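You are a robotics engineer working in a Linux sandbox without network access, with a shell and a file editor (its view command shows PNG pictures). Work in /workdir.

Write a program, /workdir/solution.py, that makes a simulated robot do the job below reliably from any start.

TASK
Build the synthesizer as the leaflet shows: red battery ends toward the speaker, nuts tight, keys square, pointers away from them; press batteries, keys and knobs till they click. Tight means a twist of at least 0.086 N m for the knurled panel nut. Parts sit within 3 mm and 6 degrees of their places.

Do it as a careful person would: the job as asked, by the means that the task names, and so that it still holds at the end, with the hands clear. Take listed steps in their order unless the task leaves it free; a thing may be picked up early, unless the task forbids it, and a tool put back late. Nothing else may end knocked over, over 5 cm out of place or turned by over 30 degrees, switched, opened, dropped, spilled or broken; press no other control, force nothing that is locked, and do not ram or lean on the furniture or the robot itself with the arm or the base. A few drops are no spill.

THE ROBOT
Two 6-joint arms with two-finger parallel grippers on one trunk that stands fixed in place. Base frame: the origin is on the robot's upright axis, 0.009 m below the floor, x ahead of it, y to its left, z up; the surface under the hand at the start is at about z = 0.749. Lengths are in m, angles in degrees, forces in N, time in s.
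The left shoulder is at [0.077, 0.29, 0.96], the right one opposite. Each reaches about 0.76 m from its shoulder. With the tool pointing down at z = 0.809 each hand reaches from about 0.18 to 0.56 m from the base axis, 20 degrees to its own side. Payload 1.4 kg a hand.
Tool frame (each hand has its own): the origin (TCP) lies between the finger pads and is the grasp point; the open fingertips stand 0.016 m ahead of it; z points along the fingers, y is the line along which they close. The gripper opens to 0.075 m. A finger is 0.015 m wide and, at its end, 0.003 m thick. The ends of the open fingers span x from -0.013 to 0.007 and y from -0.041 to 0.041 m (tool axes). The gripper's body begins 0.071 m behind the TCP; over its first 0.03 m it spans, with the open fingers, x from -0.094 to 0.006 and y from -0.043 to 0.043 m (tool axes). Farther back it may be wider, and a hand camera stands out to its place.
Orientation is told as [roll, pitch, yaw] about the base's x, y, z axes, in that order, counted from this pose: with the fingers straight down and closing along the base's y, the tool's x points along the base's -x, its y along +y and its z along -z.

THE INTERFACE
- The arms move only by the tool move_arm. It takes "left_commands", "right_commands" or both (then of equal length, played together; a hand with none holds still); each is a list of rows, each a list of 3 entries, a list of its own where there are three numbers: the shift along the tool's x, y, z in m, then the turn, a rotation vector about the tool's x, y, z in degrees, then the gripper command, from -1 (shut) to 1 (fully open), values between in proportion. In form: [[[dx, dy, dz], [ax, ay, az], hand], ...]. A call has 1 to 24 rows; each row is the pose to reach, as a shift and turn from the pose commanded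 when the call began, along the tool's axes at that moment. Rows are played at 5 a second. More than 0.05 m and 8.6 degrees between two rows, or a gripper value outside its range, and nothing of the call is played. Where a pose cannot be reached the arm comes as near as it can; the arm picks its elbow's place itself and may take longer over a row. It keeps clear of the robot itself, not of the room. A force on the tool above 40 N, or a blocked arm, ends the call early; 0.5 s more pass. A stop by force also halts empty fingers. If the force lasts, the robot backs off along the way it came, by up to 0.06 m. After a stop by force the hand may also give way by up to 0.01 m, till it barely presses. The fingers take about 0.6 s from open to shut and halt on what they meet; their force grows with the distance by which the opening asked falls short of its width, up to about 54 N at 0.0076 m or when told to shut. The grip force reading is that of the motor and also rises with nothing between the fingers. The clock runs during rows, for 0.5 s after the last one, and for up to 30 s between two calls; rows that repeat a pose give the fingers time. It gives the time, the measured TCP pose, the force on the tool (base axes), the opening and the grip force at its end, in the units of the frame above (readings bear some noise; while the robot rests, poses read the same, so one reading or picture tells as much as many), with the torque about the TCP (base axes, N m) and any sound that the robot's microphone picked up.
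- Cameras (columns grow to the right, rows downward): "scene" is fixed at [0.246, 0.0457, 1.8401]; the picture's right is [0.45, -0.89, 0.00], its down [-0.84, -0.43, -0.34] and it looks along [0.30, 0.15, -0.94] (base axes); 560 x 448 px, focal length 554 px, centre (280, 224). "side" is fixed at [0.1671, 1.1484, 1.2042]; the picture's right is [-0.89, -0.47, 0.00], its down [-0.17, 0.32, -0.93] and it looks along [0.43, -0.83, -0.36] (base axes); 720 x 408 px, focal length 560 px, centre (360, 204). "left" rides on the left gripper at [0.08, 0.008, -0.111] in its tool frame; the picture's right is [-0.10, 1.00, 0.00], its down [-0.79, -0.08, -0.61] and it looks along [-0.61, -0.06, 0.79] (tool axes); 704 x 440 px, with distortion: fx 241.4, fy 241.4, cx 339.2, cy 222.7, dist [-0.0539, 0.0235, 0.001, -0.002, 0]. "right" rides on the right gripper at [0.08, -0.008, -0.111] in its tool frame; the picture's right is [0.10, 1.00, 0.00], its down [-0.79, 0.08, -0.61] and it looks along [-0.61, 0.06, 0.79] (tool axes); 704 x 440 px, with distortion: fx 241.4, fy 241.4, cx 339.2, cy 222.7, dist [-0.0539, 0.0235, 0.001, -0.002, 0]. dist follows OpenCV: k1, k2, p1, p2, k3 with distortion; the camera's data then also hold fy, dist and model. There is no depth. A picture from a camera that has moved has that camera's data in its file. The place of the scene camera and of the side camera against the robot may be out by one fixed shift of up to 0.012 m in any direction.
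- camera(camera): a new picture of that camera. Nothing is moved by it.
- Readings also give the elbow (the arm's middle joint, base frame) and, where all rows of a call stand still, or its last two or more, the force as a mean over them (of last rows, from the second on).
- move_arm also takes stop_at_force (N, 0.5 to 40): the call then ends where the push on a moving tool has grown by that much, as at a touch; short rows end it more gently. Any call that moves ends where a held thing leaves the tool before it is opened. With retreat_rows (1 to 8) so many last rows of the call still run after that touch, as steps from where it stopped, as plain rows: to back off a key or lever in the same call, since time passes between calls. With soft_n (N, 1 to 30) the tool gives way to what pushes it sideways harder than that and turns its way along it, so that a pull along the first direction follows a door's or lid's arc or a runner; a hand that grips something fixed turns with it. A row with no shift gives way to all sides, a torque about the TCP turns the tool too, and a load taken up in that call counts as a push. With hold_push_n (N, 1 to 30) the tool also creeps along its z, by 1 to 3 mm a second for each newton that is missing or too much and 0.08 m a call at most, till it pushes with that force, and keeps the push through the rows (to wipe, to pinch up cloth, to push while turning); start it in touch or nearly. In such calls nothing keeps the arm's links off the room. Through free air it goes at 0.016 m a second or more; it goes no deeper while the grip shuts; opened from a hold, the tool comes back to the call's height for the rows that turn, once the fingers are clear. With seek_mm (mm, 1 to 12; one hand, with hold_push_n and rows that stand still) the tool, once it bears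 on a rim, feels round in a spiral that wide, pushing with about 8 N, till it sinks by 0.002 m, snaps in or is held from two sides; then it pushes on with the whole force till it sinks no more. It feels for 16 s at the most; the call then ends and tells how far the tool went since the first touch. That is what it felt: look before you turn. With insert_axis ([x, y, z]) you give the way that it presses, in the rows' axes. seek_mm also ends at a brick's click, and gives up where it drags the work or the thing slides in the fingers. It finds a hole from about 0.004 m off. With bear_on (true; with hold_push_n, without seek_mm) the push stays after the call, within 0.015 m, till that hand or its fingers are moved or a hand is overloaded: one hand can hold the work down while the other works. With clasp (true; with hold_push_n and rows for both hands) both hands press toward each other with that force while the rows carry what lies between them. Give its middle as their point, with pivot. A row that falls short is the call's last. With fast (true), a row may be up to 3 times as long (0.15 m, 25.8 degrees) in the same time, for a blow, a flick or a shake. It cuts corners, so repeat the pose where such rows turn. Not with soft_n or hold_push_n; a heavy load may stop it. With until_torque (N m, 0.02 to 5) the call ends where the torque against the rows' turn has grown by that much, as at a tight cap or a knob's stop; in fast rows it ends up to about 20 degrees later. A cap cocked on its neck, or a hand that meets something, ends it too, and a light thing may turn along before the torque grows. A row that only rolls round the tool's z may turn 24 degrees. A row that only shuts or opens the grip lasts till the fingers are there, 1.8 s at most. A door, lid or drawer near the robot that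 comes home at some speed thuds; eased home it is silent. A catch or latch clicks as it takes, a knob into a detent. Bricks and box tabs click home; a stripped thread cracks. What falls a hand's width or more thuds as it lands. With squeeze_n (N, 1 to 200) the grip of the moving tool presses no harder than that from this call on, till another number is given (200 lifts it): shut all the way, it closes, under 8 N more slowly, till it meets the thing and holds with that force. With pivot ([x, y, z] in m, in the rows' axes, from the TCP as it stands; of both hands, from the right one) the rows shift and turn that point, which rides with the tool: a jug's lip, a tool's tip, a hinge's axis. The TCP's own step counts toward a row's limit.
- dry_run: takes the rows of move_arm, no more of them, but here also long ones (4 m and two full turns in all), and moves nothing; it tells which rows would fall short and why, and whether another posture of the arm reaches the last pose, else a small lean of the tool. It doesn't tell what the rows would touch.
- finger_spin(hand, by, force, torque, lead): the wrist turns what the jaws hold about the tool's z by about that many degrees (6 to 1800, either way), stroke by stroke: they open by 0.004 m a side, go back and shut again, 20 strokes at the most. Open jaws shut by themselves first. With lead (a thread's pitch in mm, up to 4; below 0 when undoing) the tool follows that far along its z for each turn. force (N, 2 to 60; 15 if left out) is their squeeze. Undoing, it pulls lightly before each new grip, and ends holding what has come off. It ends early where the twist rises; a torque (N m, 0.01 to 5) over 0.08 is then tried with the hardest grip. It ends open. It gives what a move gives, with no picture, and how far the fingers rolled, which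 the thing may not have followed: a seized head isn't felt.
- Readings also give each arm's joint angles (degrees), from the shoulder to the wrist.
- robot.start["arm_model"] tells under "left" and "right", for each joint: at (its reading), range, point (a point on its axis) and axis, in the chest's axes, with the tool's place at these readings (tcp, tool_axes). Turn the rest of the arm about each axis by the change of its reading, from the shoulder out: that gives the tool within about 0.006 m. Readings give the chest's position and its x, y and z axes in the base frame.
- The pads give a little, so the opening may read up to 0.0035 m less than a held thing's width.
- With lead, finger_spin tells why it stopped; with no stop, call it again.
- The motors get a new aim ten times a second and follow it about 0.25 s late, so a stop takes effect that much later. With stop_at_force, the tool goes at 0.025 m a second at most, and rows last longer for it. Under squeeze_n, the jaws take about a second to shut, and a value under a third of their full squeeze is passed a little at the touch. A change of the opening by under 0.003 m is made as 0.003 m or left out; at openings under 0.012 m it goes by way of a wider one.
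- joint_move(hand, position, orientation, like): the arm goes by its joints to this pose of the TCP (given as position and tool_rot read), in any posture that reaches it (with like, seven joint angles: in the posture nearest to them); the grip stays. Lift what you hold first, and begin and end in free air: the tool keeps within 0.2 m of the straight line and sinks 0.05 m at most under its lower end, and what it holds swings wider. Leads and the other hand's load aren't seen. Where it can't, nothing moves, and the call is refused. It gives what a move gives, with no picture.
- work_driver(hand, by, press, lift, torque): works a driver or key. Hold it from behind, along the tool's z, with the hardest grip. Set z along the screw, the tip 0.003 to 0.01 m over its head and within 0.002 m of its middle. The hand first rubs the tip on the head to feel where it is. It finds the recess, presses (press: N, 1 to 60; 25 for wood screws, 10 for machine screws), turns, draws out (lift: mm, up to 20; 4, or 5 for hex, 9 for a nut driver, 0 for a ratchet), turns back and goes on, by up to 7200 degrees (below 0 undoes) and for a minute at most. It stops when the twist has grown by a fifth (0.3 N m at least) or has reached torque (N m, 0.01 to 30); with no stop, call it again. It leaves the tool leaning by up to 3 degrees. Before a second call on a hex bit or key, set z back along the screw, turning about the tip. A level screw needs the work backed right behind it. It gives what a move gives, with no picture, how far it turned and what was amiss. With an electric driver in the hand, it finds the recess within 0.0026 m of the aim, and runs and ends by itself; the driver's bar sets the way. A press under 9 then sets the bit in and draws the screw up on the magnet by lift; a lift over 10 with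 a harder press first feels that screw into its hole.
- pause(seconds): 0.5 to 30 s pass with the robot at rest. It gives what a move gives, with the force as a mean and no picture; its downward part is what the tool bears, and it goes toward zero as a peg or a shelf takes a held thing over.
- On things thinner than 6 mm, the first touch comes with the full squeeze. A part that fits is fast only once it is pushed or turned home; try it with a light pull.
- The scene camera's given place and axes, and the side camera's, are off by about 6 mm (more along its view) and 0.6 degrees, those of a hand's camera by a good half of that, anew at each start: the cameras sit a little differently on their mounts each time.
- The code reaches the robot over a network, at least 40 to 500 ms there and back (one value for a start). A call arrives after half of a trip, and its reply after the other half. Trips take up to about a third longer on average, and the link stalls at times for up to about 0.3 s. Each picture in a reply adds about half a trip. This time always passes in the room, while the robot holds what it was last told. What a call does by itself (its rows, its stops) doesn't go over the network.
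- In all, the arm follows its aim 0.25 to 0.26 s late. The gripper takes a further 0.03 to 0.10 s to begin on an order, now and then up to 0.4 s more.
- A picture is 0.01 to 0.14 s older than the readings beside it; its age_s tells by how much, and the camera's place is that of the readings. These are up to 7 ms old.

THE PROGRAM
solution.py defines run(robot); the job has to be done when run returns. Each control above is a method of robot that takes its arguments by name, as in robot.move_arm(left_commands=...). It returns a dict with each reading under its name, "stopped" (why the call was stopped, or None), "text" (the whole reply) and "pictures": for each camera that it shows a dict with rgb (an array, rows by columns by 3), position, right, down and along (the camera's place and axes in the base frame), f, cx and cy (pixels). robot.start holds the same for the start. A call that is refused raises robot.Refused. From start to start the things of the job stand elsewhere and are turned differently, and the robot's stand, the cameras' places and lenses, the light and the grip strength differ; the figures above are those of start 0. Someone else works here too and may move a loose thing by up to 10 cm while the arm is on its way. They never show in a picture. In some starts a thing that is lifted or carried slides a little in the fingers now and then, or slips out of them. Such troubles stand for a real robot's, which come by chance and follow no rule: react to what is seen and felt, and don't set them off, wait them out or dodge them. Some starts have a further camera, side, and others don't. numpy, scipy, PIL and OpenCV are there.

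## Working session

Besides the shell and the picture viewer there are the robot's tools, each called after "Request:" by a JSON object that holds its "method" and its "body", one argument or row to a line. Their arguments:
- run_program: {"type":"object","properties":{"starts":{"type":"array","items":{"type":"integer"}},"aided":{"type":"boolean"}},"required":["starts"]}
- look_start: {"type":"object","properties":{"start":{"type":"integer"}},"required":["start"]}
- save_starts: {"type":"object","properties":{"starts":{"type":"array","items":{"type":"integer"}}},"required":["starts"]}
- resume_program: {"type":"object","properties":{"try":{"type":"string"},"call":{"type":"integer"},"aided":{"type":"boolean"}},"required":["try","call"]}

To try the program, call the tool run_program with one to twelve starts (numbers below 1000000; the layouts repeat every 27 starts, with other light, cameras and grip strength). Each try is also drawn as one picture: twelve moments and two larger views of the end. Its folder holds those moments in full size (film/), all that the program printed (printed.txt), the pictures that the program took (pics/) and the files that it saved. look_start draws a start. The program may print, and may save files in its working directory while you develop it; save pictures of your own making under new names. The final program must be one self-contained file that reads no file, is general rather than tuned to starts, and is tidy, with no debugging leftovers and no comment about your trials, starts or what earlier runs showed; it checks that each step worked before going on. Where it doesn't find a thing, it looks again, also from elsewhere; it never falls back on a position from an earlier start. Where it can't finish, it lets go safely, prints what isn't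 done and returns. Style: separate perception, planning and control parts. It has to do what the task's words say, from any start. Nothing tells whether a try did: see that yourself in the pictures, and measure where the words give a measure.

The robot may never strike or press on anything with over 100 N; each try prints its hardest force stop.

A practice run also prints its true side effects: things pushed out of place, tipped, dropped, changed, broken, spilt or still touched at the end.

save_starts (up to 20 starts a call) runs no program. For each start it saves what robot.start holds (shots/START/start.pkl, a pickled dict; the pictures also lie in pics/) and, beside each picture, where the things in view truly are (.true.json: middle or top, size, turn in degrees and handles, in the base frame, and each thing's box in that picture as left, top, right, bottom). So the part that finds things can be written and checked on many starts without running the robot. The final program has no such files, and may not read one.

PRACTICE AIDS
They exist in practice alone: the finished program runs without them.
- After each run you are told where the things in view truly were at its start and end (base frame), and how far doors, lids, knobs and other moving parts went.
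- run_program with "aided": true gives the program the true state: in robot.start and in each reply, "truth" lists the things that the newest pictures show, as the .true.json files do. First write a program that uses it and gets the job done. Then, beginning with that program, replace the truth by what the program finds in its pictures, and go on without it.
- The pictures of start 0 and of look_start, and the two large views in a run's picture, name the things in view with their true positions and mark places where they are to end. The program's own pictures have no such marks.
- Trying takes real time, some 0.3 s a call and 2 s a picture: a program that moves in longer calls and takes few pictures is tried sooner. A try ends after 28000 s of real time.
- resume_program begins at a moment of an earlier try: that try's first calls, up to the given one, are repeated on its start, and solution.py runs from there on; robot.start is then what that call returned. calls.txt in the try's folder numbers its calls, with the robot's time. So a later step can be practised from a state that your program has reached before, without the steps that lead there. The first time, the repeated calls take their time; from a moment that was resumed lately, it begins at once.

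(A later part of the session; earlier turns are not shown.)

```bash
cd /workdir && sed -n 420,500p parts/h_job.py; cat parts/g_control.py parts/f_plan.py
```

```text
    def install(self, part, seat, fast=False):
        """Brings a part onto its seat, by way of free places where need be, and makes it fast."""
        plinth, shunned, in_view, efforts = self.scene.plinth, [], False, 0

        def seated(proud=SUNK_IN[part.kind] + 1.5):
            return sits(part.kind, inv(plinth.pose @ seat) @ part.pose, proud)

        for _ in range(self.ATTEMPTS):
            move = None
            try:
                if not in_view:
                    self.lookout.inspect(part, seat)
                if seated():
                    home = fast and (part.kind in CLICKING or efforts > 1)
                    if home or seated(2.5) and (fast or efforts > 2 or part.kind not in (*CLICKING, "nut")):
                        self.to_do.remove(part.put(plinth, seat, doubt(0.3, 0.15)))
                        return
                    part.put(plinth, inv(plinth.pose) @ part.pose, doubt(0.5, 0.5))
                    fast = self.hands.tighten(part, seat) if part.kind == "nut" else self.hands.push_home(part)
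                    part.local[:3, 3], efforts = seat[:3, 3], efforts + 1
                else:
                    move, fast = self.plan(part, seat, shunned), False
                    tried = part.pose @ move.grasp.grips
                    if move.grasp.width == 0:
                        self.hands.drag(part, move)
                    else:
                        self.hands.pick(part, move)
                        fast = self.hands.fit(part, move) if move.final else self.hands.lay(part, move)
                in_view = part.parent is plinth and self.glance(part) and seated()
            except Setback as setback:
                self.hands.recover()
                in_view = False
                if isinstance(setback, Displaced):
                    self.bring_plinth(60)
                elif move:
                    shunned.append(tried)
                    self.lookout.finder.mistaken.append(tried[:3, 3])
        raise Lost(f"the {part.name} can't be brought home")

    def plan(self, part, seat, shunned):
        goals = combine(self.scene.plinth.pose, seat, SYMMETRIES.get(part.kind, np.eye(4)))
        move = self.planner.next_move(part, goals, shunned)
        if part is self.scene.panel and move.cost > 8 + 2 * self.drags:
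            drag = self.planner.drag(part, 9 if self.drags < 2 else 20)
            if np.isfinite(drag.cost):
                move, self.drags = drag, self.drags + 1
        if not np.isfinite(move.cost):
            raise Setback(f"the {part.name} is out of reach")
        return move

    def glance(self, part):
        """One look, from where the hand is, at a part that it has just left on the plinth."""
        shot = self.lookout.shoot(self.lookout.arms[self.lookout.active])
        part.loosen(doubt(1, 1.5))
        return self.lookout.see_stack(shot) and self.scene.track(shot, part, 0.45, 0.25) is not None


def run(robot):
    assembly = Assembly(robot)
    try:
        assembly.build()
    except (Lost, Setback) as reason:
        print(f"Stopped: {reason}. Not done:", ", ".join(part.name for part in assembly.to_do))
        assembly.hands.recover()
    try:
        assembly.lookout.use(None)
    except Setback as reason:
        print("The hand could not be parked:", reason)
# =============================================================================
# Control: moving one arm
# =============================================================================

class Setback(Exception):
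    """A step has not worked; the job looks again and tries anew."""


class Displaced(Setback):
    """The plinth has been moved."""


class Lost(Exception):
    """The job can't go on."""


class Arm:
    """The joints are soft and stick, so fine moves carry a small, fading shake that works them loose."""
    FRICTION = np.array([0.3, 0.75, -0.55, 0.35, 0.45, 0.35])
    STIFFNESS = np.array([80, 80, 80, 10, 10, 5])
    TRAVEL_HEIGHT = 95

    def __init__(self, robot, scene, side, team):
        self.robot, self.scene, self.side, self.team = robot, scene, side, team
        self.model = scene.arms[side]
        self.aim, self.aim_known = self.model.reading, False
        self.droop = np.array([0, 0, -0.2, 0.1, -0.05, 0])
        self.opening = 75
        self.load = None
        self.snapped = False

    def tool_at(self, joints):
        return joint_frames(self.side, joints)[-1]

    def order(self, control, **arguments):
        try:
            reply = self.scene.readings = control(**arguments)
        except self.robot.Refused as refusal:
            raise Setback(str(refusal)) from refusal
        self.scene.catch_up()
        self.snapped |= any(sound in str(reply.get("heard")) for sound in ("snap", "click"))
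        if reply["stopped"]:
            for arm in self.team.values():
                arm.aim, arm.aim_known = arm.model.reading, False
            raise Setback(reply["stopped"])

    def play(self, path, **options):
        """Plays joint angles, one set to a row."""
        for first in range(0, len(path), 24):
            batch, start = path[first:first + 24], self.tool_at(self.aim)
            twists = [twist_between(start, self.tool_at(joints)) for joints in batch]
            rows = [[(t[:3] / 1000).tolist(), np.degrees(t[3:]).tolist(), self.opening / 37.5 - 1] for t in twists]
            self.order(self.robot.move_arm, **{self.side + "_commands": rows}, **options)
            self.aim = batch[-1]

    def steps(self, waypoints, mm=40, degrees=7):
        """The way from the present aim through the waypoints, cut into rows."""
        path = []
        for start, end in zip([self.aim, *waypoints], waypoints):
            tools = [self.tool_at(joints) for joints in np.linspace(start, end, 5)]
            twists = np.array([twist_between(a, b) for a, b in zip(tools, tools[1:])])
            count = 4 * max(norm(twists[:, :3], axis=1).max() / mm, np.degrees(norm(twists[:, 3:], axis=1)).max() / degrees)
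            path += list(np.linspace(start, end, int(np.ceil(count - 1e-3)) + 1)[1:])
        return path

    def raised(self, joints, mm):
        """Joint angles for the tool that much higher; at full stretch the shoulder lifts it."""
        higher = solve_joints(self.side, shift(z=mm) @ self.tool_at(joints))
        if ((higher > JOINT_LOW - 1) & (higher < JOINT_HIGH + 1)).all():
            return higher
        reach = norm((self.tool_at(joints)[:3, 3] - SHOULDERS[self.side])[:2])
        return joints - np.eye(6)[1] * np.degrees(mm / reach)

    def aloft(self, joints):
        """The same posture, raised till hand and load pass over everything."""
        points = hand_points(75)[0]
        if self.load:
            points = np.vstack([points, carry(self.load.local, self.load.shape.points)])
        lowest = carry(self.model.askew @ self.tool_at(joints + self.model.errors[0]), points)[:, Z].min()
        return self.raised(joints, max(self.scene.table.pose[Z, 3] + self.TRAVEL_HEIGHT - lowest, 0))

    def jump(self, joints):
        """A move in free air that needs no knowledge of the present aim."""
        tool = self.tool_at(joints)
        angles = Rotation.from_matrix((tool @ FINGERS_DOWN)[:3, :3]).as_euler("xyz", degrees=True)
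        self.order(self.robot.joint_move, hand=self.side, position=(tool[:3, 3] / 1000).tolist(),
                   orientation=angles.tolist())
        self.aim, self.aim_known = joints, True

    def travel(self, joints):
        """Up, across and down."""
        if not self.aim_known:
            self.play(self.steps([self.raised(self.aloft(self.aim), 20)]))
            self.jump(self.aim)
        across = np.linspace(self.aim, joints, 2 + int(abs(joints - self.aim).max() / 25))
        self.play(self.steps([self.aloft(between) for between in across] + [joints]) + [joints])
        self.aim_known = abs(self.aim - self.model.reading).max() < 4

    def hover(self, tool, height=HOVER):
        self.travel(self.raised(self.joints_for(tool), height))

    def lift(self, mm):
        self.play(self.steps([self.raised(self.aim, mm)], 12))

    def joints_for(self, tool):
        joints = self.model.reading_for(tool)
        if not np.isfinite(joints).all():
            raise Setback("out of reach")
        return joints + self.droop

    def shaken(self, path, strength=2.5):
        sizes = np.r_[np.full(len(path), strength), np.linspace(3, 0.8, 12), 0]
        rows = path + (path or [self.aim])[-1:] * 13
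        return list(rows + np.outer(sizes * (-1) ** np.arange(len(rows), 0, -1), self.FRICTION))

    def ease(self, tool, mm=8):
        """A slow, shaken move; gives by how much the tool has missed its aim."""
        self.play(self.shaken(self.steps([self.joints_for(tool)], mm, 2)))
        if any(words in self.scene.readings["text"] for words in ("leant on", "robot's body")):
            self.aim_known = False
            raise Setback("something is in the arm's way")
        return self.model.pose[:3, 3] - tool[:3, 3]

    def settle(self, tool, within=0.6):
        """Brings the tool to a pose in free air, and learns how far the joints droop there."""
        for _ in range(3):
            miss = self.ease(tool)
            self.droop += 0.25 * (self.aim - self.model.reading - self.droop)
            if norm(miss) < within:
                break

    def reach(self, tool):
        """Brings the tool to a pose close to things, making up for what it misses by; gives the last miss."""
        bias, last = np.zeros(3), np.full(3, np.inf)
        for _ in range(4):
            miss = self.ease(shift(*bias) @ tool) + bias
            if norm(miss[:2]) < 1.3 and -2 < miss[Z] < 1.2 or miss[Z] > max(last[Z] - 0.3, 3.5):
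                break
            bias, last = bias - 0.6 * miss.clip(-5, 5), miss
        return miss

    def open_to(self, opening):
        self.opening, self.load = opening, None
        self.play([self.aim] * 2)

    def grip(self, squeeze):
        """Shuts the jaws and gives their opening. A part that shifts as they close may stop the call."""
        self.opening, joints = 0, self.aim
        try:
            self.play([joints] * 2, squeeze_n=squeeze)
        except Setback:
            self.play([joints] * 4, squeeze_n=squeeze)
        return self.model.opening

    def yielding(self, force):
        """How far the joints give way while the fingertips push with this force."""
        frames = joint_frames(self.side, self.model.reading)
        tip = carry(frames[-1], [0, 0, FINGERTIP])[0]
        return np.degrees(np.r_[force, np.cross(tip, force)] @ joint_twists(frames) / 1000 / self.STIFFNESS)

    def press(self, forces):
        """Pushes down harder and harder till something snaps home, and eases off again."""
        touching = self.model.reading + self.droop
        for force in forces:
            if not self.snapped:
                self.play(self.steps([touching + self.yielding(-force * UP)], 6, 3))
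        self.play(self.steps([touching], 12, 4))

    def rub(self, tool, inner, outer):
        """Rubs the load around a pose in a widening spiral, bearing down lightly."""
        bearing = self.yielding(-2.5 * UP)
        offsets = turn(Z, np.arange(24) * 30)[:, :3, X] * np.linspace(inner, outer, 24)[:, None]
        path = [self.joints_for(shift(*offset) @ tool) + bearing for offset in offsets]
        self.play(self.shaken(path)[:23] + path[-1:])

    def pull(self, start, end):
        """Draws the fingertips from one pose to another while they bear down, leading them till they are there."""
        bearing, way, begun = self.yielding(-3 * UP), (end - start)[:3, 3], self.model.pose
        self.play(self.steps([self.joints_for(start) + bearing], 6, 2))
        for lead in range(-8, 25, 4):
            self.play(self.shaken(self.steps([self.joints_for(shift(*lead * unit(way)) @ end) + bearing], 3, 2), 1))
            if (self.model.pose - begun)[:3, 3] @ unit(way) > norm(way) - 3:
                break
        self.play(self.steps([self.model.reading + self.droop], 12, 4))

    def wind(self, path):
        """Turns what the jaws hold along a path, leading the joints by their friction; tells whether it resisted."""
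        try:
            self.play(list(path + 0.8 * abs(self.FRICTION) * np.tanh(np.gradient(path, axis=0) / 0.15))[1:], until_torque=0.11)
        except Setback:
            return True
        return False

    def wrench(self, joints, twist):
        """Turns on clockwise in small steps; tells whether the wrist came to bear this twist, friction aside."""
        self.play([joints] * 2, squeeze_n=200)
        for _ in range(10):
            self.play([self.aim + 0.7 * np.eye(6)[5]] * 2)
            if np.radians((self.aim - self.model.reading - self.FRICTION)[5]) * self.STIFFNESS[5] > twist:
                return True
        return False
# =============================================================================
# Planning: which hand takes a part how, and whether it is set down on the way
# =============================================================================

JOINT_LOW, JOINT_HIGH = np.array([-100, -60, 27, -86, -86, -115]), np.array([100, 112, 160, 86, 86, 115])
CHEST_FRONT = 172
INWARD_SWING = 67
TABLE_BEFORE_TRAYS = 150
JAW_PLAY = 12
HOVER = 35

# grips: tool poses in the part's frame; eased: the same, no flatter than the table allows.
Grasps = namedtuple("Grasps", "grips eased width opening cost")
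Move = namedtuple("Move", "cost side grasp goal final")


def pinches(places, width, cost=0.0, steepest=50, overlap=4.5, play=JAW_PLAY):
    """Grasps that close along the y of each place, from all tilts about that line."""
    tilts = np.arange(-steepest, steepest + 1, 5 if steepest <= 60 else 10)
    grips, eased = (combine(places, turn(Y, angles), FINGERS_DOWN, shift(z=overlap - FINGERTIP))
                    for angles in (tilts, tilts if steepest <= 60 else tilts.clip(-38, 38)))
    cost = np.add.outer(np.broadcast_to(cost, len(places)), (abs(tilts) - 45).clip(0) / 10 + 2 * (abs(tilts) > 65)).ravel()
    return Grasps(grips, eased, np.full(len(grips), width), np.full(len(grips), min(width + play, 75)), cost)


@functools.cache
def grasps_for(kind):
    round_about, square, both_ways = (turn(Z, np.arange(0, 360, step)) for step in (15, 90, 180))
    if kind == "plinth":
        families = [pinches(combine(shift(HOLDERS[1] + 17, 0, 26.5), both_ways), 21, steepest=30)]
    elif kind == "battery":
        rolls = np.arange(-30, 31, 10)
        families = [pinches(combine(turn(X, rolls), shift(z=1), both_ways), 14, np.repeat(abs(rolls) / 15, 2)),
                    pinches(combine(shift(z=1), turn(Z, [90, 270])), 50, 3)]
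    elif kind == "board":
        switches = combine(shift([-40, 0, 40], -14, 8.5), square)
        stems = combine(shift(*np.transpose(KEY_PLACES + list(KNOB_PLACES.values())), 17), round_about)
        families = [pinches(switches, 13.4, abs(switches[:, X, 3]) / 30, 55),
                    pinches(stems, 6, 3 + abs(stems[:, X, 3]) / 15, 55, play=16)]
    elif kind == "panel":
        rolled = [shift(y=29 * np.sign(roll)) @ turn(X, roll) @ shift(y=-29 * np.sign(roll)) for roll in range(-8, 9, 4)]
        places = combine(shift(np.arange(-100, 101, 20), 0, 3), rolled, both_ways)
        flat = pinches(combine(shift(np.arange(-60, 61, 10), 0, 0.5), both_ways), 58, steepest=25, overlap=0)
        slant, off_centre = abs(flat.grips[:, Z, X]), abs(flat.grips[:, X, 3])
        off_floor = shift(z=5.6 * slant) @ flat.grips
        families = [pinches(places, 58, (places[:, X, 3] / 55) ** 2 + lean(places) / 4, 50, overlap=6),
                    flat._replace(grips=off_floor, eased=off_floor, cost=(2 + (off_centre / 40) ** 2) * (1 + 3 * slant))]
    elif kind == "speaker":
        families = [pinches(combine(shift(z=4.5), round_about), 40, steepest=150, overlap=2.5)]
    else:
        families = [pinches(square if kind == "key" else round_about, 17.5, steepest=150, overlap=2.5)]
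    return Grasps(*(np.concatenate(field) for field in zip(*families)))


def pick_out(grasps, which):
    return Grasps(*(field[which] for field in grasps))


class Planner:
    RELAY_COST = 1.8

    def __init__(self, scene):
        self.scene = scene
        self.obstructed = []

    def strain(self, side, tools):
        """How near tool poses bring an arm to its limits; inf where it can't go."""
        joints = self.scene.arms[side].reading_for(tools)
        room = np.nan_to_num(np.minimum(joints - JOINT_LOW, JOINT_HIGH - joints), nan=-1)
        room[..., 0] = np.minimum(room[..., 0], 3 * (INWARD_SWING + joints[..., 0] * np.sign(SHOULDERS[side][Y])))
        corners = [[102, 20, -136], [102, -20, -136], [-94, 43, -71], [-94, -43, -71], [-44, 0, -166]]
        hindmost = carry(inv(self.scene.arms[side].askew) @ tools, corners)[..., X].min(-1)
        cost = np.exp(-room.clip(0) / 10).sum(-1) + ((75 - joints[..., 2]).clip(0) / 30) ** 2
        return np.where((room.min(-1) > 0) & (hindmost > CHEST_FRONT), cost, np.inf)

    def crowding(self, tools, openings, without):
        """How near the open hand comes to things at these poses; inf where more than a fingertip would meet them."""
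        points, room = hand_points(openings)
        gap = self.scene.gaps(carry(tools, points).reshape(-1, 3), 14, without).reshape(room.shape) - room
        cost = 0.05 * np.exp(-gap.clip(0) / 2).sum(1) + 10 * (0.3 - gap.min(1)).clip(0)
        return np.where(((gap < 0) & (room > 2)).any(1), np.inf, cost)

    def effort(self, side, places, grips, openings, without, steep):
        """The cost of holding a part with each grip (columns) at each place (rows)."""
        tools = combine(places, grips)
        cost = self.strain(side, tools) + (np.degrees(np.arccos(-tools[:, Z, Z].clip(-1, 1))) / steep) ** 2
        cost[tools[:, Z, Z] > -0.5] = np.inf
        able = np.isfinite(cost)
        cost[able] += self.crowding(tools[able], np.resize(openings, len(tools))[able], without)
        return cost.reshape(-1, len(grips))

    def free_room(self, without):
        """A function that tells how far points lie from the nearest thing, tray rim or edge of the table."""
        cell, corner = 4, SEARCHED[0]

        def cells(points):
            return np.rint((points[..., :2] - corner) / cell).astype(np.int32)

        free = np.zeros(cells(SEARCHED[1])[::-1], np.uint8)
        rims = [carry(tray.pose @ shift(-ahead), tray.shape.solids[0].points)
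                for ahead in (0, TABLE_BEFORE_TRAYS) for tray in self.scene.trays if tray.parent]
        cv2.fillConvexPoly(free, cv2.convexHull(cells(np.vstack(rims))), 1)
        for body in self.scene.known(without):
            for solid in body.shape.solids:
                is_floor = body.kind == "tray" and solid.colour != "pine"
                cv2.drawContours(free, [cv2.convexHull(cells(carry(body.pose, solid.points)))], 0, 0, 1 if is_floor else -1)
        for points in self.obstructed:
            cv2.fillConvexPoly(free, cv2.convexHull(cells(points)), 0)
        room = cell * cv2.distanceTransform(np.pad(free[1:-1, 1:-1], 1), cv2.DIST_L2, 3).T
        return lambda points: room[tuple(np.moveaxis(cells(points).clip(0, np.subtract(room.shape, 1)), -1, 0))]

    def spots(self, part, yaw, room):
        """Upright poses all over the table for a part with this yaw, and the room that each has around it."""
        x, y = np.mgrid[220:560:12, -420:620:12].reshape(2, -1)
        low, high = part.shape.points.min(0), part.shape.points.max(0)
        places = shift(x, y, self.scene.floor(np.c_[x, y], part) - low[Z]) @ turn(Z, yaw)
        footprint = itertools.product(*(np.linspace(a, b, 2 + int((b - a) / 25)) for a, b in zip(low[:2], high)), [0])
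        return places, room(carry(places, list(footprint))).min(1)

    def stations(self, part):
        """Free poses to set a part down at, before either arm and between the two; the panel may also rest on the stems."""
        room, result = self.free_room(part), []
        if part is self.scene.panel:
            result += list(self.scene.board.pose @ shift([-12, 12], 0, self.scene.board.shape.points[:, Z].max()))
        for yaw in range(0, 360, 30):
            places, margin = self.spots(part, yaw, room)
            for wish in ((300, 0), (400, 300), (400, -300)):
                cost = norm(places[:, :2, 3] - wish, axis=1) + 4 * (45 - margin).clip(0) + 1000 * (margin < 16)
                result += [places[cost.argmin()]] * int(cost.min() < 1000)
        return np.array(result)

    def work_places(self):
        """Poses for the plinth, best first, at which both hands reach its parts and can stand over its studs."""
        plinth = self.scene.plinth
        room, options = self.free_room(plinth), []
        for yaw in range(-135, -44, 15):
            places, margin = self.spots(plinth, yaw, room)
            marks = carry(places, [[STUDS[0], 0, 0], [STUDS[1], 0, 0], [0, 0, 0]])[..., :2]
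            left, right = (norm(marks - shoulder[:2], axis=2) for shoulder in SHOULDERS.values())
            cost = (10 * (np.minimum(left, right) - 420).clip(0).sum(1) + 3 * (left[:, 2] - 400).clip(0) + right[:, 2]
                    + 10 * (290 - marks[..., X]).clip(0).sum(1) + 6 * (45 - margin).clip(0) + 1000 * (margin < 16))
            options.append((cost.min() + 2 * abs(yaw + 90), places[cost.argmin()]))
        options.sort(key=lambda option: option[0])
        return np.array([place for cost, place in options if cost < options[0][0] + 40])

    def next_move(self, part, goals, shunned=()):
        """The cheapest way to bring a part to one of its goals, or else to a station from which that is easier."""
        grasps = grasps_for(part.kind)
        take, seat, moves = {}, {}, []
        steep = 22 if part.shape.radius > 20 else 14
        blind = ((110 - (grasps.grips @ self.scene.mounts["left"])[:, Z, 3]).clip(0) / 20) ** 2
        for side in SHOULDERS:
            take[side] = self.effort(side, part.pose, grasps.grips, grasps.opening, None, 45)[0] + grasps.cost
            for tool in shunned:
                take[side] += 4 * np.exp(-3 * ((part.pose @ grasps.grips - tool)[:, :3, :3] ** 2).sum((1, 2)))
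            seat[side] = self.effort(side, shift(z=2) @ goals, grasps.grips, grasps.opening - 4, part, steep) + blind
            moves.append(self.cheapest(side, grasps, goals, take[side] + seat[side] + 5 * (lean(part.pose) > 15), True))
        if min(move.cost for move in moves) > self.RELAY_COST + 1:
            stations = self.stations(part)
            onward = np.full(len(stations), 30.0)
            for side in SHOULDERS:
                finish = seat[side].min(0) + grasps.cost
                best = np.argsort(finish)[:40]
                retake = self.effort(side, stations, grasps.grips[best], grasps.opening[best], part, 45)
                onward = np.minimum(onward, (retake + finish[best]).min(1))
            for side in SHOULDERS:
                best = np.argsort(take[side])[:40]
                lay = self.effort(side, stations, grasps.eased[best], grasps.opening[best], part, 60)
                total = take[side][best] + lay + onward[:, None] + self.RELAY_COST
                moves.append(self.cheapest(side, pick_out(grasps, best), stations, total, False))
        return min(moves, key=lambda move: move.cost)

    def drag(self, part, distance):
        """How a corner of the shut fingertips, set into a hole, draws the panel nearer and turns it toward the arm."""
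        grasps, moves = grasps_for(part.kind), []
        for side, shoulder in SHOULDERS.items():
            end, edge = unit(carry(inv(part.pose), shoulder)[0, :2])
            step = shift(distance * end, distance * edge) @ turn(Z, 8.5 * np.tanh(6 * end * edge))
            swung = part.pose @ np.array([np.eye(4), step, step @ step])
            x, y = np.transpose([hole for hole in [*KEY_PLACES, *KNOB_PLACES.values()] if hole[X] * np.sign(end) > 50])
            places = combine(shift(x, y, 3), turn(Z, range(0, 360, 15)))
            touches = pinches(places, 0, 4 * (places[:, Y, 3] * edge > 0), overlap=0, play=0)
            touches = touches._replace(grips=touches.grips @ shift(5.3 * np.sign(touches.grips[:, Z, X].round(3))))
            cost = self.effort(side, swung[:2], touches.grips, 0, part, 60).sum(0) + touches.cost
            take = self.effort(side, swung[1:], grasps.grips, grasps.opening, part, 45) + grasps.cost
            moves.append(self.cheapest(side, touches, swung[1:], cost[None] + take.min(1).clip(0, 15).mean(), False))
        return min(moves, key=lambda move: move.cost)

    def fingertips_on(self, part):
        """How shut fingertips best stand on the top of a part."""
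        top = shift(*part.pose[:2, 3], carry(part.pose, part.shape.solids[0].points)[:, Z].max())[None]
        touches = pinches(turn(Z, range(0, 360, 15)), 0, steepest=20, overlap=-1.5, play=0)
        moves = []
        for side, shoulder in SHOULDERS.items():
            askew = abs(wrapped(heading(-touches.grips[:, :3, X]) - heading(top[0, :3, 3] - shoulder)))
            cost = self.effort(side, top, touches.grips, 0, part, 10) + askew / 60 + norm(top[0, :3, 3] - shoulder) / 200
            moves.append(self.cheapest(side, touches, top, cost, True))
        return min(moves, key=lambda move: move.cost)

    def beside(self, side, tool, height):
        """A tool pose near this one at which a long load, that much higher, doesn't hide the plinth from the camera."""
        across = self.scene.plinth.pose[:3, Y]
        offsets = np.outer([55, 40, -55, -40, 25, -25, 0], across) * (-1 if across @ tool[:3, X] > 0.3 else 1)
        tools = shift(*offsets.T) @ tool
        return tools[np.argmin(self.strain(side, shift(z=height) @ tools).clip(0, 9) + np.arange(len(tools)) / 2)]

    def vantage(self, side, target, swing, slant):
        """A tool pose from which the camera sees a point well, about that far aside and off the vertical; and its cost."""
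        height = max(self.scene.table.pose[Z, 3] + 100, target[Z] + 65)
        above = shift(*target[:2], height) @ turn(Z, heading(target - SHOULDERS[side]))
        x, y = np.mgrid[-240:61:20, -100:101:20].reshape(2, -1)
        tools = combine(above, shift(x, y), turn(Z, range(-80, 81, 20)), turn(Y, range(-32, 9, 8)), FINGERS_DOWN)
        tools = np.vstack([tools, combine(above, shift(x, y), turn(Y, [-30, -15]), turn(Z, [-45, 45]), FINGERS_DOWN)])
        cameras = tools @ self.scene.mounts[side]
        seen = carry(inv(cameras), target)[:, 0]
        wanted = (above @ turn(Z, swing) @ turn(Y, -slant))[:3, Z]
        cost = (self.strain(side, tools) + norm(seen, axis=1) / 100 + 3 * norm(unit(cameras[:, :3, 3] - target) - wanted, axis=1)
                + 2 * norm(unit(seen)[:, :2] - [0, -0.35], axis=1) + 20 * (abs(unit(seen)[:, Y] + 0.36) - 0.16).clip(0))
        return cost.min(), tools[cost.argmin()]

    @staticmethod
    def cheapest(side, grasps, places, cost, final):
        place, grasp = np.unravel_index(cost.argmin(), cost.shape)
        return Move(cost[place, grasp], side, pick_out(grasps, grasp), places[place], final)
```

```bash
cd /workdir && cat parts/d_scene.py parts/e_find.py
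```

```text
def read_tool(reply, side):
    """The tool's pose as the motors read it."""
    rotation = Rotation.from_euler("xyz", reply[side + "_tool_rot"], degrees=True).as_matrix()
    return pose(rotation, np.multiply(reply[side + "_position"], 1000)) @ FINGERS_DOWN


Shot = namedtuple("Shot", "side picture joints opening")
View = namedtuple("View", "picture camera")
FAINTLY_SEEN, CLEARLY_SEEN = 0.28, 0.42


class Scene:
    """All that is known about the arms, their cameras and the things on the table."""
    TABLE_HEIGHT = 743

    def __init__(self, start):
        self.belief = belief = Belief()
        self.arms = {side: ArmModel(belief, side) for side in SHOULDERS}
        self.mounts, self.cameras, self.fingers = {}, {}, {}
        self.table = Body(belief, "table").put(None, shift(z=self.TABLE_HEIGHT), doubt((0, 0, 10), 0))
        self.trays = [Body(belief, side + " tray", tray_shape(side)) for side in SHOULDERS]
        self.plinth = Body(belief, "plinth", plinth_shape())
        self.batteries = [Body(belief, "battery", battery_shape()) for _ in HOLDERS]
        self.speaker = Body(belief, "speaker", speaker_shape())
        self.board = Body(belief, "circuit board", board_shape())
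        self.panel = Body(belief, "front panel", panel_shape())
        self.nuts = [Body(belief, "nut", nut_shape()) for _ in STUDS]
        self.knobs = [Body(belief, colour + " knob", knob_shape(colour)) for colour in KNOB_PLACES]
        self.keys = [Body(belief, "key", key_shape()) for _ in KEY_PLACES]
        self.parts = [self.plinth, *self.batteries, self.speaker, self.board, self.panel,
                      *self.nuts, *self.knobs, *self.keys]
        self.readings = start
        self.catch_up()
        for side, arm in self.arms.items():
            self.mounts[side] = inv(read_tool(start, side)) @ Picture(start["pictures"][side]).reported
            self.cameras[side] = Body(belief, "camera").put(arm, self.mounts[side], doubt((2, 2, 4), 0.25))
            self.fingers[side] = Body(belief, "fingers").put(arm, np.eye(4), doubt(0.3, 0.1))

    def catch_up(self):
        """Sets the arms' models to the latest readings."""
        for side, arm in self.arms.items():
            arm.read(solve_joints(side, read_tool(self.readings, side)), 1000 * self.readings[side + "_opening"])

    def shot(self, side, data):
        picture = Picture(data)
        joints = solve_joints(side, picture.reported @ inv(self.mounts[side]))
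        return Shot(side, picture, joints, self.arms[side].opening)

    def recall(self, shot):
        """Sets the arm's model to the moment of a shot; gives the picture with the camera's pose."""
        self.arms[shot.side].read(shot.joints, shot.opening)
        return View(shot.picture, self.cameras[shot.side].pose)

    def mask_gripper(self, shot):
        shot.picture.covered[:] = 0
        shot.picture.cover(finger_shape(round(shot.opening)), inv(self.cameras[shot.side].local))

    def known(self, without=None):
        """The things whose place is known, save one and what it carries."""
        return [body for body in self.trays + self.parts if body.parent and without not in (body, body.parent)]

    def layers(self):
        """The plinth and the long parts on it, topmost first."""
        return [body for body in (self.panel, self.board) if body.parent is self.plinth] + [self.plinth]

    def floor(self, points, without=None):
        """The height of the topmost known surface at each point of the table."""
        points = np.c_[points[:, :2], np.full(len(points), self.table.pose[Z, 3])]
        above = points.mean(0) + 1e5 * UP
        depth, _ = trace([(body.shape, shift(*-above) @ body.pose) for body in self.known(without)], points - above)
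        return points[:, Z] + 1e5 * (1 - np.minimum(depth, 1))

    def gaps(self, points, most, without=None):
        """How far each point lies from the nearest known thing, up to most."""
        result = np.minimum(points[:, Z] - self.table.pose[Z, 3], most)
        for body in self.known(without):
            near = np.flatnonzero(in_bounds(points, carry(body.pose, body.shape.points), most))
            result[near] = np.minimum(result[near], body.shape.distance(carry(inv(body.pose), points[near]), most))
        return result

    def placed(self, camera, without):
        """The shapes around, with their views in a camera."""
        return [(body.shape, inv(camera) @ body.pose) for body in self.known() if body is not without]

    def measure(self, shot, body):
        """Fits a body to a shot; a fit far from what was expected scores less."""
        camera = self.cameras[shot.side]
        expected, _, spread = self.belief.expect(camera, body)
        fit = locate(shot.picture, body.shape, self.placed(camera.pose, body), expected, spread)
        return fit._replace(score=fit.score and fit.score / (1 + (self.belief.surprise(camera, body, fit) / 7) ** 4))

    def track(self, shot, body, least=CLEARLY_SEEN, share=0.0, leeway=None):
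        """Corrects all estimates by a body's edges in a shot; gives the fit, or None if it isn't seen there.

        The leeway is how far the body may have moved; that is granted only where it fits clearly better.
        """
        fit = self.measure(shot, body)
        if leeway is not None:
            movable = self.plinth if body in self.layers() else body
            movable.loosen(leeway)
            elsewhere = self.measure(shot, body)
            if elsewhere.score > max(fit.score + 0.1, CLEARLY_SEEN) and elsewhere.share > max(0.7 * fit.share, share, 0.15):
                fit = elsewhere
            else:
                movable.loosen(-leeway)
        if fit.score < least or fit.share < share:
            return None
        self.belief.fuse(self.cameras[shot.side], body, fit)
        return fit

    def track_fingers(self, shot):
        """Finds how the camera sits on its hand from the fingers' outline."""
        self.fingers[shot.side].shape = finger_shape(shot.opening)
        return self.track(shot, self.fingers[shot.side], 0.6)
# =============================================================================
# Perception 3: finding things whose place is not known
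# =============================================================================

SEARCHED = np.array([[140, -540], [880, 880]])
ON_FLOOR = ((3, 3, 0.4), (0.3, 0.3, 12))
PROPPED = ((3, 3, 3), (10, 10, 12))
AROUND = 9 * np.array([[0, 0, 1], [1, 0, 1], [-1, 0, 1], [0, 1, 1], [0, -1, 1]])
LONG_KINDS = ("tray", "plinth", "board", "panel")
RESTS = {"board": (14, doubt((10, 10, 7), (7, 5, 3))), "panel": (14, doubt((10, 10, 7), (6, 2, 3)))}

# How a kind stands out from above: weights of log red, green and blue, length, width, height.
Look = namedtuple("Look", "tint length width height")
DARK = (-0.33, -0.33, -0.33)
LOOKS = {
    "tray": [Look((-1, 0, 0.3), 264, 250, 8)],
    "plinth": [Look((0, -0.6, -0.4), 262, 82, 14)],
    "board": [Look((-1, 1, 0), 252, 58, 20)],
    "panel": [Look(DARK, 252, 60, 20)],
    "speaker": [Look(DARK, 33, 33, 22)],
    "battery": [Look((-1, 1, 0), 38, 15, 12)],
    "red knob": [Look((1, -1, 0), 20, 20, 12)],
    "yellow knob": [Look((0.3, 0.7, -1), 20, 20, 12)],
    "green knob": [Look((-0.7, 1, -0.3), 20, 20, 12)],
    "blue knob": [Look((-0.7, -0.3, 1), 20, 20, 12)],
    "key": [Look((-0.3, 0, 1.3), 20, 20, 14)],
    "nut": [Look(DARK, 6, 6, 21), Look(DARK, 6, 6, 13), Look((-2, 0, 2), 16, 16, 10), Look(DARK, 16, 16, 12),
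            Look((0, 0, 1), 16, 16, 16)]}


def slopes_from_above(views, tint, height, cell):
    """The direction in which a tint grows sharply, on a level grid, averaged over views; and the grid's corner."""
    eyes = np.array([camera[:2, 3] for _, camera in views])
    low, high = np.maximum(eyes.min(0) - 430, SEARCHED[0]), np.minimum(eyes.max(0) + 430, SEARCHED[1])
    x, y = np.meshgrid(*(np.arange(a + 1.5 * cell, b, 4 * cell) for a, b in zip(low, high)), indexing="ij")
    total, count = 0, 0.05
    for picture, camera in views:
        points = carry(inv(camera), np.dstack([x, y, np.full(x.shape, height)]))
        weight = cv2.erode(picture.shows(points) * ((camera[Z, 3] - height) / norm(points, axis=2)) ** 4,
                           cv2.getStructuringElement(cv2.MORPH_CROSS, (3, 3)))
        weight, pixels = (cv2.resize(a.astype(np.float32), None, fx=4, fy=4) for a in (weight, picture.project(points)))
        value = cv2.GaussianBlur(picture.sample(pixels, picture.log_blur(1.0) @ np.float32(tint)), (0, 0), 0.8)
        along_x, along_y = np.gradient(value)
        total = total + np.array([along_x, along_y]) * (weight / (cv2.magnitude(along_x, along_y) + 0.05))
        count = count + weight
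    return total / count, low


def candidates(views, look, table, most):
    """The places on the table that stand out with this look on all four sides, as (merit, pose), best first."""
    cell = 4 if look.length > 100 else 1.5
    slopes, corner = slopes_from_above(views, look.tint, table[Z, 3] + look.height, cell)
    rows, columns = slopes.shape[1:]
    half = np.array([look.length, look.width]) / 2 / cell
    border = int(norm(half)) + 2
    slopes = np.pad(slopes, ((0, 0), (border, border), (border, border)))
    best, best_yaw = np.zeros((2, rows, columns), np.float32)
    for yaw in [0] if look.length == look.width else range(-90, 90, 3 if look.length > 100 else 15):
        sides = []
        for quarter in range(4):
            out, along = turn(Z, yaw + 90 * quarter)[:2, :2].T.astype(np.float32)
            inward = cv2.dilate(-out[X] * slopes[X] - out[Y] * slopes[Y], np.ones((3, 3) if half[0] > 3 else (1, 1)))
            marks = np.linspace(-0.85, 0.85, 7) if look.length > 100 else np.linspace(-0.4, 0.4, 3)
            offsets = np.rint(border + out * half[quarter % 2] + np.outer(marks, along) * half[1 - quarter % 2])
            sides.append(sum(inward[i:i + rows, j:j + columns] for i, j in offsets.astype(int)) / len(marks))
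        merit = np.sqrt(np.sqrt(np.prod(np.maximum(sides, 0.02), 0)))
        best_yaw[merit > best] = yaw
        best = np.maximum(best, merit)
    peaks = np.argwhere((best >= cv2.dilate(best, np.ones((13, 13)))) & (best > 0.08))
    peaks = sorted(map(tuple, peaks), key=lambda peak: -best[peak])[:most]
    return [(best[peak], table @ shift(*corner + np.multiply(peak, cell)) @ turn(Z, best_yaw[peak])) for peak in peaks]


def clearness(view, points):
    """Grows with the share of the points that a view shows, and with their nearness."""
    points = carry(inv(view.camera), points)
    return (view.picture.shows(points) / np.sqrt(norm(points, axis=1))).mean()


def nearest_views(views, point):
    """The three nearest of the views that show a point with its surroundings."""
    views = [view for view in views if view.picture.shows(carry(inv(view.camera), point + AROUND)).all()]
    return sorted(views, key=lambda view: norm(view.camera[:3, 3] - point))[:3]


def resting_ways(kind):
    """The ways in which a small part may rest: orientation, deviations, and how much less likely it is."""
    headings, halves = turn(Z, np.arange(0, 360, 45)), turn(Z, np.arange(0, 180, 30))
    upright = turn(Z, [0, 30, 60] if kind == "key" else [0])
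    if kind == "battery":
        ways = [(combine(turn(Z, [0, 180]), shift(6)), PROPPED, 0)]
    elif kind == "speaker":
        ways = [(upright, ON_FLOOR, 0), (upright, PROPPED, 0.03), (combine(headings, turn(Y, 45)), PROPPED, 0.03),
                (combine(headings, turn(Y, 90)), ON_FLOOR, 0.1), (combine(turn(Y, 180)), ON_FLOOR, 0.15)]
    else:
        ways = [(upright, ON_FLOOR, 0), (combine(headings if kind == "nut" else halves, turn(Y, 90)), ON_FLOOR, 0.04),
                (combine(headings, turn(Y, 30), turn(Z, [0, 45] if kind == "key" else 0)), PROPPED, 0.06)]
        ways += [(combine(turn(Y, 180)), ON_FLOOR, 0.1)] * (kind == "nut")
    return [(rest, deviations, handicap) for rests, deviations, handicap in ways for rest in rests]


Sighting = namedtuple("Sighting", "score place spread")


class Finder:
    """Tries shapes at the candidate places and keeps what fits the pictures best."""
    LEAST, SURE = 0.33, 0.45

    def __init__(self, scene):
        self.scene = scene
        self.mistaken = []

    def long_thing(self, body, shots, rise=0):
        """Finds a tray, the plinth, the board or the panel, even before the arms' errors are known."""
        scene = self.scene
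        body.parent = None
        views = [scene.recall(shot) for shot in shots]
        groups = [[index] for index in range(len(shots))]
        groups += [[index for index, shot in enumerate(shots) if shot.side == side] for side in SHOULDERS]
        height, spread = RESTS.get(body.kind, (0, doubt((12, 12, 0), (0, 0, 3))))
        rivals = [tray.pose[:3, 3] for tray in scene.trays if tray.parent and body.kind == "tray"]
        trials = []
        for group in filter(None, groups):
            found = candidates([views[index] for index in group], LOOKS[body.kind][0], shift(z=rise) @ scene.table.pose, 4)
            for merit, place in found:
                marks = carry(place @ shift(z=height), body.shape.centres)
                nearest = sorted(group, key=lambda index: -clearness(views[index], marks))[:3]
                trials += [(merit, shots[index], inv(scene.table.pose) @ place) for index in nearest
                           if all(norm(place[:3, 3] - rival) > 200 for rival in rivals)]
        best = (0.5, None, None)
        for count, (_, shot, place) in enumerate(sorted(trials, key=lambda trial: -trial[0])):
            if count >= 8 and best[0] > 0.66:
                break
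            scene.recall(shot)
            for local in combine(place, shift(z=height), turn(Z, [0, 90, -90] if body.kind == "tray" else [0, 180])):
                if body.kind != "tray" or local[X, X] > 0.7:
                    fit = scene.measure(shot, body.put(scene.table, local, spread))
                    best = max(best, (fit.score - 0.6 * max(0.45 - fit.share, 0), shot, local), key=lambda trial: trial[0])
        body.parent = None
        if best[1]:
            scene.recall(best[1])
            scene.track(best[1], body.put(scene.table, best[2], spread))
        return bool(best[1])

    def examine(self, part, shape, views, place, spread):
        """Fits one guess to each of the views in turn."""
        scores, slack = [], doubt(0.8, 0.2)
        for picture, camera in views:
            expected, others = inv(camera) @ place, self.scene.placed(camera, part)
            fit = locate(picture, shape, others, expected, spread + slack)
            scores.append(fit.score * min(fit.share / 0.5, 1) * min(likeness(picture, shape, fit.view, others) + 0.3, 1))
            if part.kind == "nut":
                scores[-1] += 0.3 * sum(self.bores([View(picture, np.eye(4))], fit.view, part))
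            if np.mean(scores) < 0.15:
                break
            if fit.score > 0.25:
                gain = spread @ inv(np.eye(6) + fit.information @ (spread + slack))
                place = moved(place, gain @ (fit.information @ twist_between(expected, fit.view) + fit.pull))
                spread = spread - gain @ fit.information @ spread
        return Sighting(sum(scores) / max(len(views), 1), place, (spread + spread.T) / 2)

    def identify(self, part, views, spot):
        """How well a small part fits near a spot, resting in the likeliest way."""
        views = nearest_views(views, spot[:3, 3])
        shape = Shape(part.shape.solids[:1]) if part.kind == "knob" else part.shape
        floors = self.scene.floor(spot[:3, 3] + AROUND, part)
        uneven = np.ptp(floors) > 2
        best = Sighting(0, spot, None)
        for rest, deviations, handicap in resting_ways(part.kind):
            if deviations is PROPPED and not uneven and part.shape.radius < 15:
                continue
            for floor in (floors.min(), floors.max()) if uneven and deviations is ON_FLOOR else [floors.min()]:
                place = spot @ rest
                place[Z, 3] = floor - carry(rest, shape.points)[:, Z].min()
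                trial = self.examine(part, shape, views, place, doubt(*deviations, place))
                sunk = 6 - self.scene.gaps(trial.place[None, :3, 3], 6, part)[0]
                best = max(best, trial._replace(score=trial.score - handicap - 0.1 * sunk), key=lambda sighting: sighting.score)
        return best._replace(place=self.oriented(part, views, best.place))

    def oriented(self, part, views, place):
        """Settles what the outline leaves open: which end has the bore, and where the pointer is."""
        if part.kind == "battery":
            return aligned(shift(*place[:3, 3]) @ turn(Z, heading(place[:3, X])), place[:3, X] * [1, 1, 0], place[:3, X])
        if part.kind in ("key", "knob") and -np.diff(self.bores(views, place, part))[0] > 0.6 * place[Z, Z]:
            place = place @ turn(X, 180)
        if part.kind == "knob":
            channel = 1 if part.name == "red knob" else 0
            stripe = sum(weight * np.log(colours[..., channel] + 20).mean(0)
                         for weight, colours in self.circles(views, place, (3.5, 5, 6.5), 8.1))
            place = place @ turn(Z, 5 * np.argmax(stripe * (-1 if part.name == "yellow knob" else 1)))
            place = self.examine(part, part.shape, views, place, doubt(0.3, (0.3, 0.3, 6))).place
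        return place

    @staticmethod
    def circles(views, place, radii, height):
        """For each view of a part's top face: how squarely it is seen, and its colours along circles."""
        points = np.multiply.outer(radii, turn(Z, np.arange(0, 360, 5))[:, :3, Y]) + height * UP
        for picture, camera in views:
            facing = unit(carry(inv(place), camera[:3, 3])[0] - height * UP)[Z]
            if facing > 0.2:
                yield facing, picture.sample(picture.project(carry(inv(camera) @ place, points)))

    def bores(self, views, place, part):
        """For a part's top and its bottom: above zero if the middle is dark, below zero if it is plain."""
        radii, height = (1.4, 4.3 if part.kind == "nut" else 6), part.shape.points[:, Z].max()
        return [sum(weight * np.clip(np.diff(np.log(np.median(colours.max(2), axis=1) + 10))[0] - 0.3, -0.3, 0.6)
                    for weight, colours in self.circles(views, end, radii, height))
                for end in (place, place @ turn(X, 180))]

    def sightings(self, part, views, count, near, rise):
        """Tries a small part at the spots that look most like it, lying that high above the table."""
        scene, found = self.scene, []
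        spots = sum((candidates(views, look, shift(z=rise) @ scene.table.pose, 100) for look in LOOKS[part.name]), [])
        if near is not None:
            spots.append((0.6, shift(*near[:2], rise) @ scene.table.pose))
        if not spots:
            return found
        centres = np.array([spot[:3, 3] for _, spot in spots])
        heights = np.max([scene.floor(centres + offset) for offset in AROUND], 0) - centres[:, Z]
        merits = np.array([merit for merit, _ in spots]) - 0.3 * (abs(heights) > TRAY_HEIGHT + 2)
        if near is not None:
            merits -= np.minimum(norm((centres - near)[:, :2], axis=1) / 600, 0.2)
        for wrong in self.mistaken:
            merits -= 0.12 * (norm((centres - wrong)[:, :2], axis=1) < 12)
        while len(found) < count + 8 and merits.max() > 0.15:
            best = merits.argmax()
            sighting = self.identify(part, views, spots[best][1])
            found.append(sighting._replace(score=sighting.score + 0.4 * (merits[best] - 0.55)))
            merits[norm(centres - centres[best], axis=1) < (8 if sighting.score > self.SURE else 4)] = 0
            if len(found) > count + len(LOOKS[part.name]) and sum(each.score > self.SURE for each in found) >= count:
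                break
        return found

    def confirm(self, part, views, guess):
        """How well a part fits where it is expected; that counts for more than a fit elsewhere."""
        views = nearest_views(views, guess[:3, 3])
        score, place, spread = self.examine(part, part.shape, views, guess, doubt(1.5, (3, 3, 6), guess))
        return Sighting(1.2 * score, self.oriented(part, views, place) if part.kind == "knob" else place, spread)

    def neighbours(self, part, views):
        """Brings up to date where the small parts around a part lie."""
        scene = self.scene
        for other in scene.known(part):
            was, gap = other.local, part.shape.distance(carry(inv(part.pose), other.pose[:3, 3]), 50)[0]
            if other.kind not in LONG_KINDS and other.parent is scene.table and gap < 50:
                score, place, _ = self.confirm(other, views, other.pose)
                if score > self.SURE:
                    other.local = inv(scene.table.pose) @ place
                elif nearest_views(views, place[:3, 3]) and not self.small_parts([other], views):
                    other.put(scene.table, was, doubt(*ON_FLOOR, was))

    def small_parts(self, parts, views, guesses=()):
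        """Finds parts that are all alike; guesses are poses at which the first of them is expected."""
        scene, part, missing = self.scene, parts[0], list(parts)
        near = part.pose[:3, 3] if part.parent else None
        for each in parts:
            each.parent = None
        found = self.sightings(part, views, len(parts), near, 0)
        found += [self.confirm(part, views, guess) for guess in guesses]
        if sum(sighting.score > self.SURE for sighting in found) < len(parts):
            top = scene.layers()[0]
            found += self.sightings(part, views, 1, near, top.shape.solids[0].points[:, Z].max() + top.local[Z, 3] - 4)
        for score, place, spread in sorted(found, key=lambda sighting: -sighting.score):
            gaps = [norm(body.pose[:3, 3] - place[:3, 3]) for body in scene.known() if body.kind not in LONG_KINDS]
            if missing and score > self.LEAST and min(gaps, default=np.inf) > 12:
                spread = spread + doubt((2, 2, 0.3), (0.3, 0.3, 3), place)
                missing.pop(0).put(scene.table, inv(scene.table.pose) @ place, spread)
        return not missing
```

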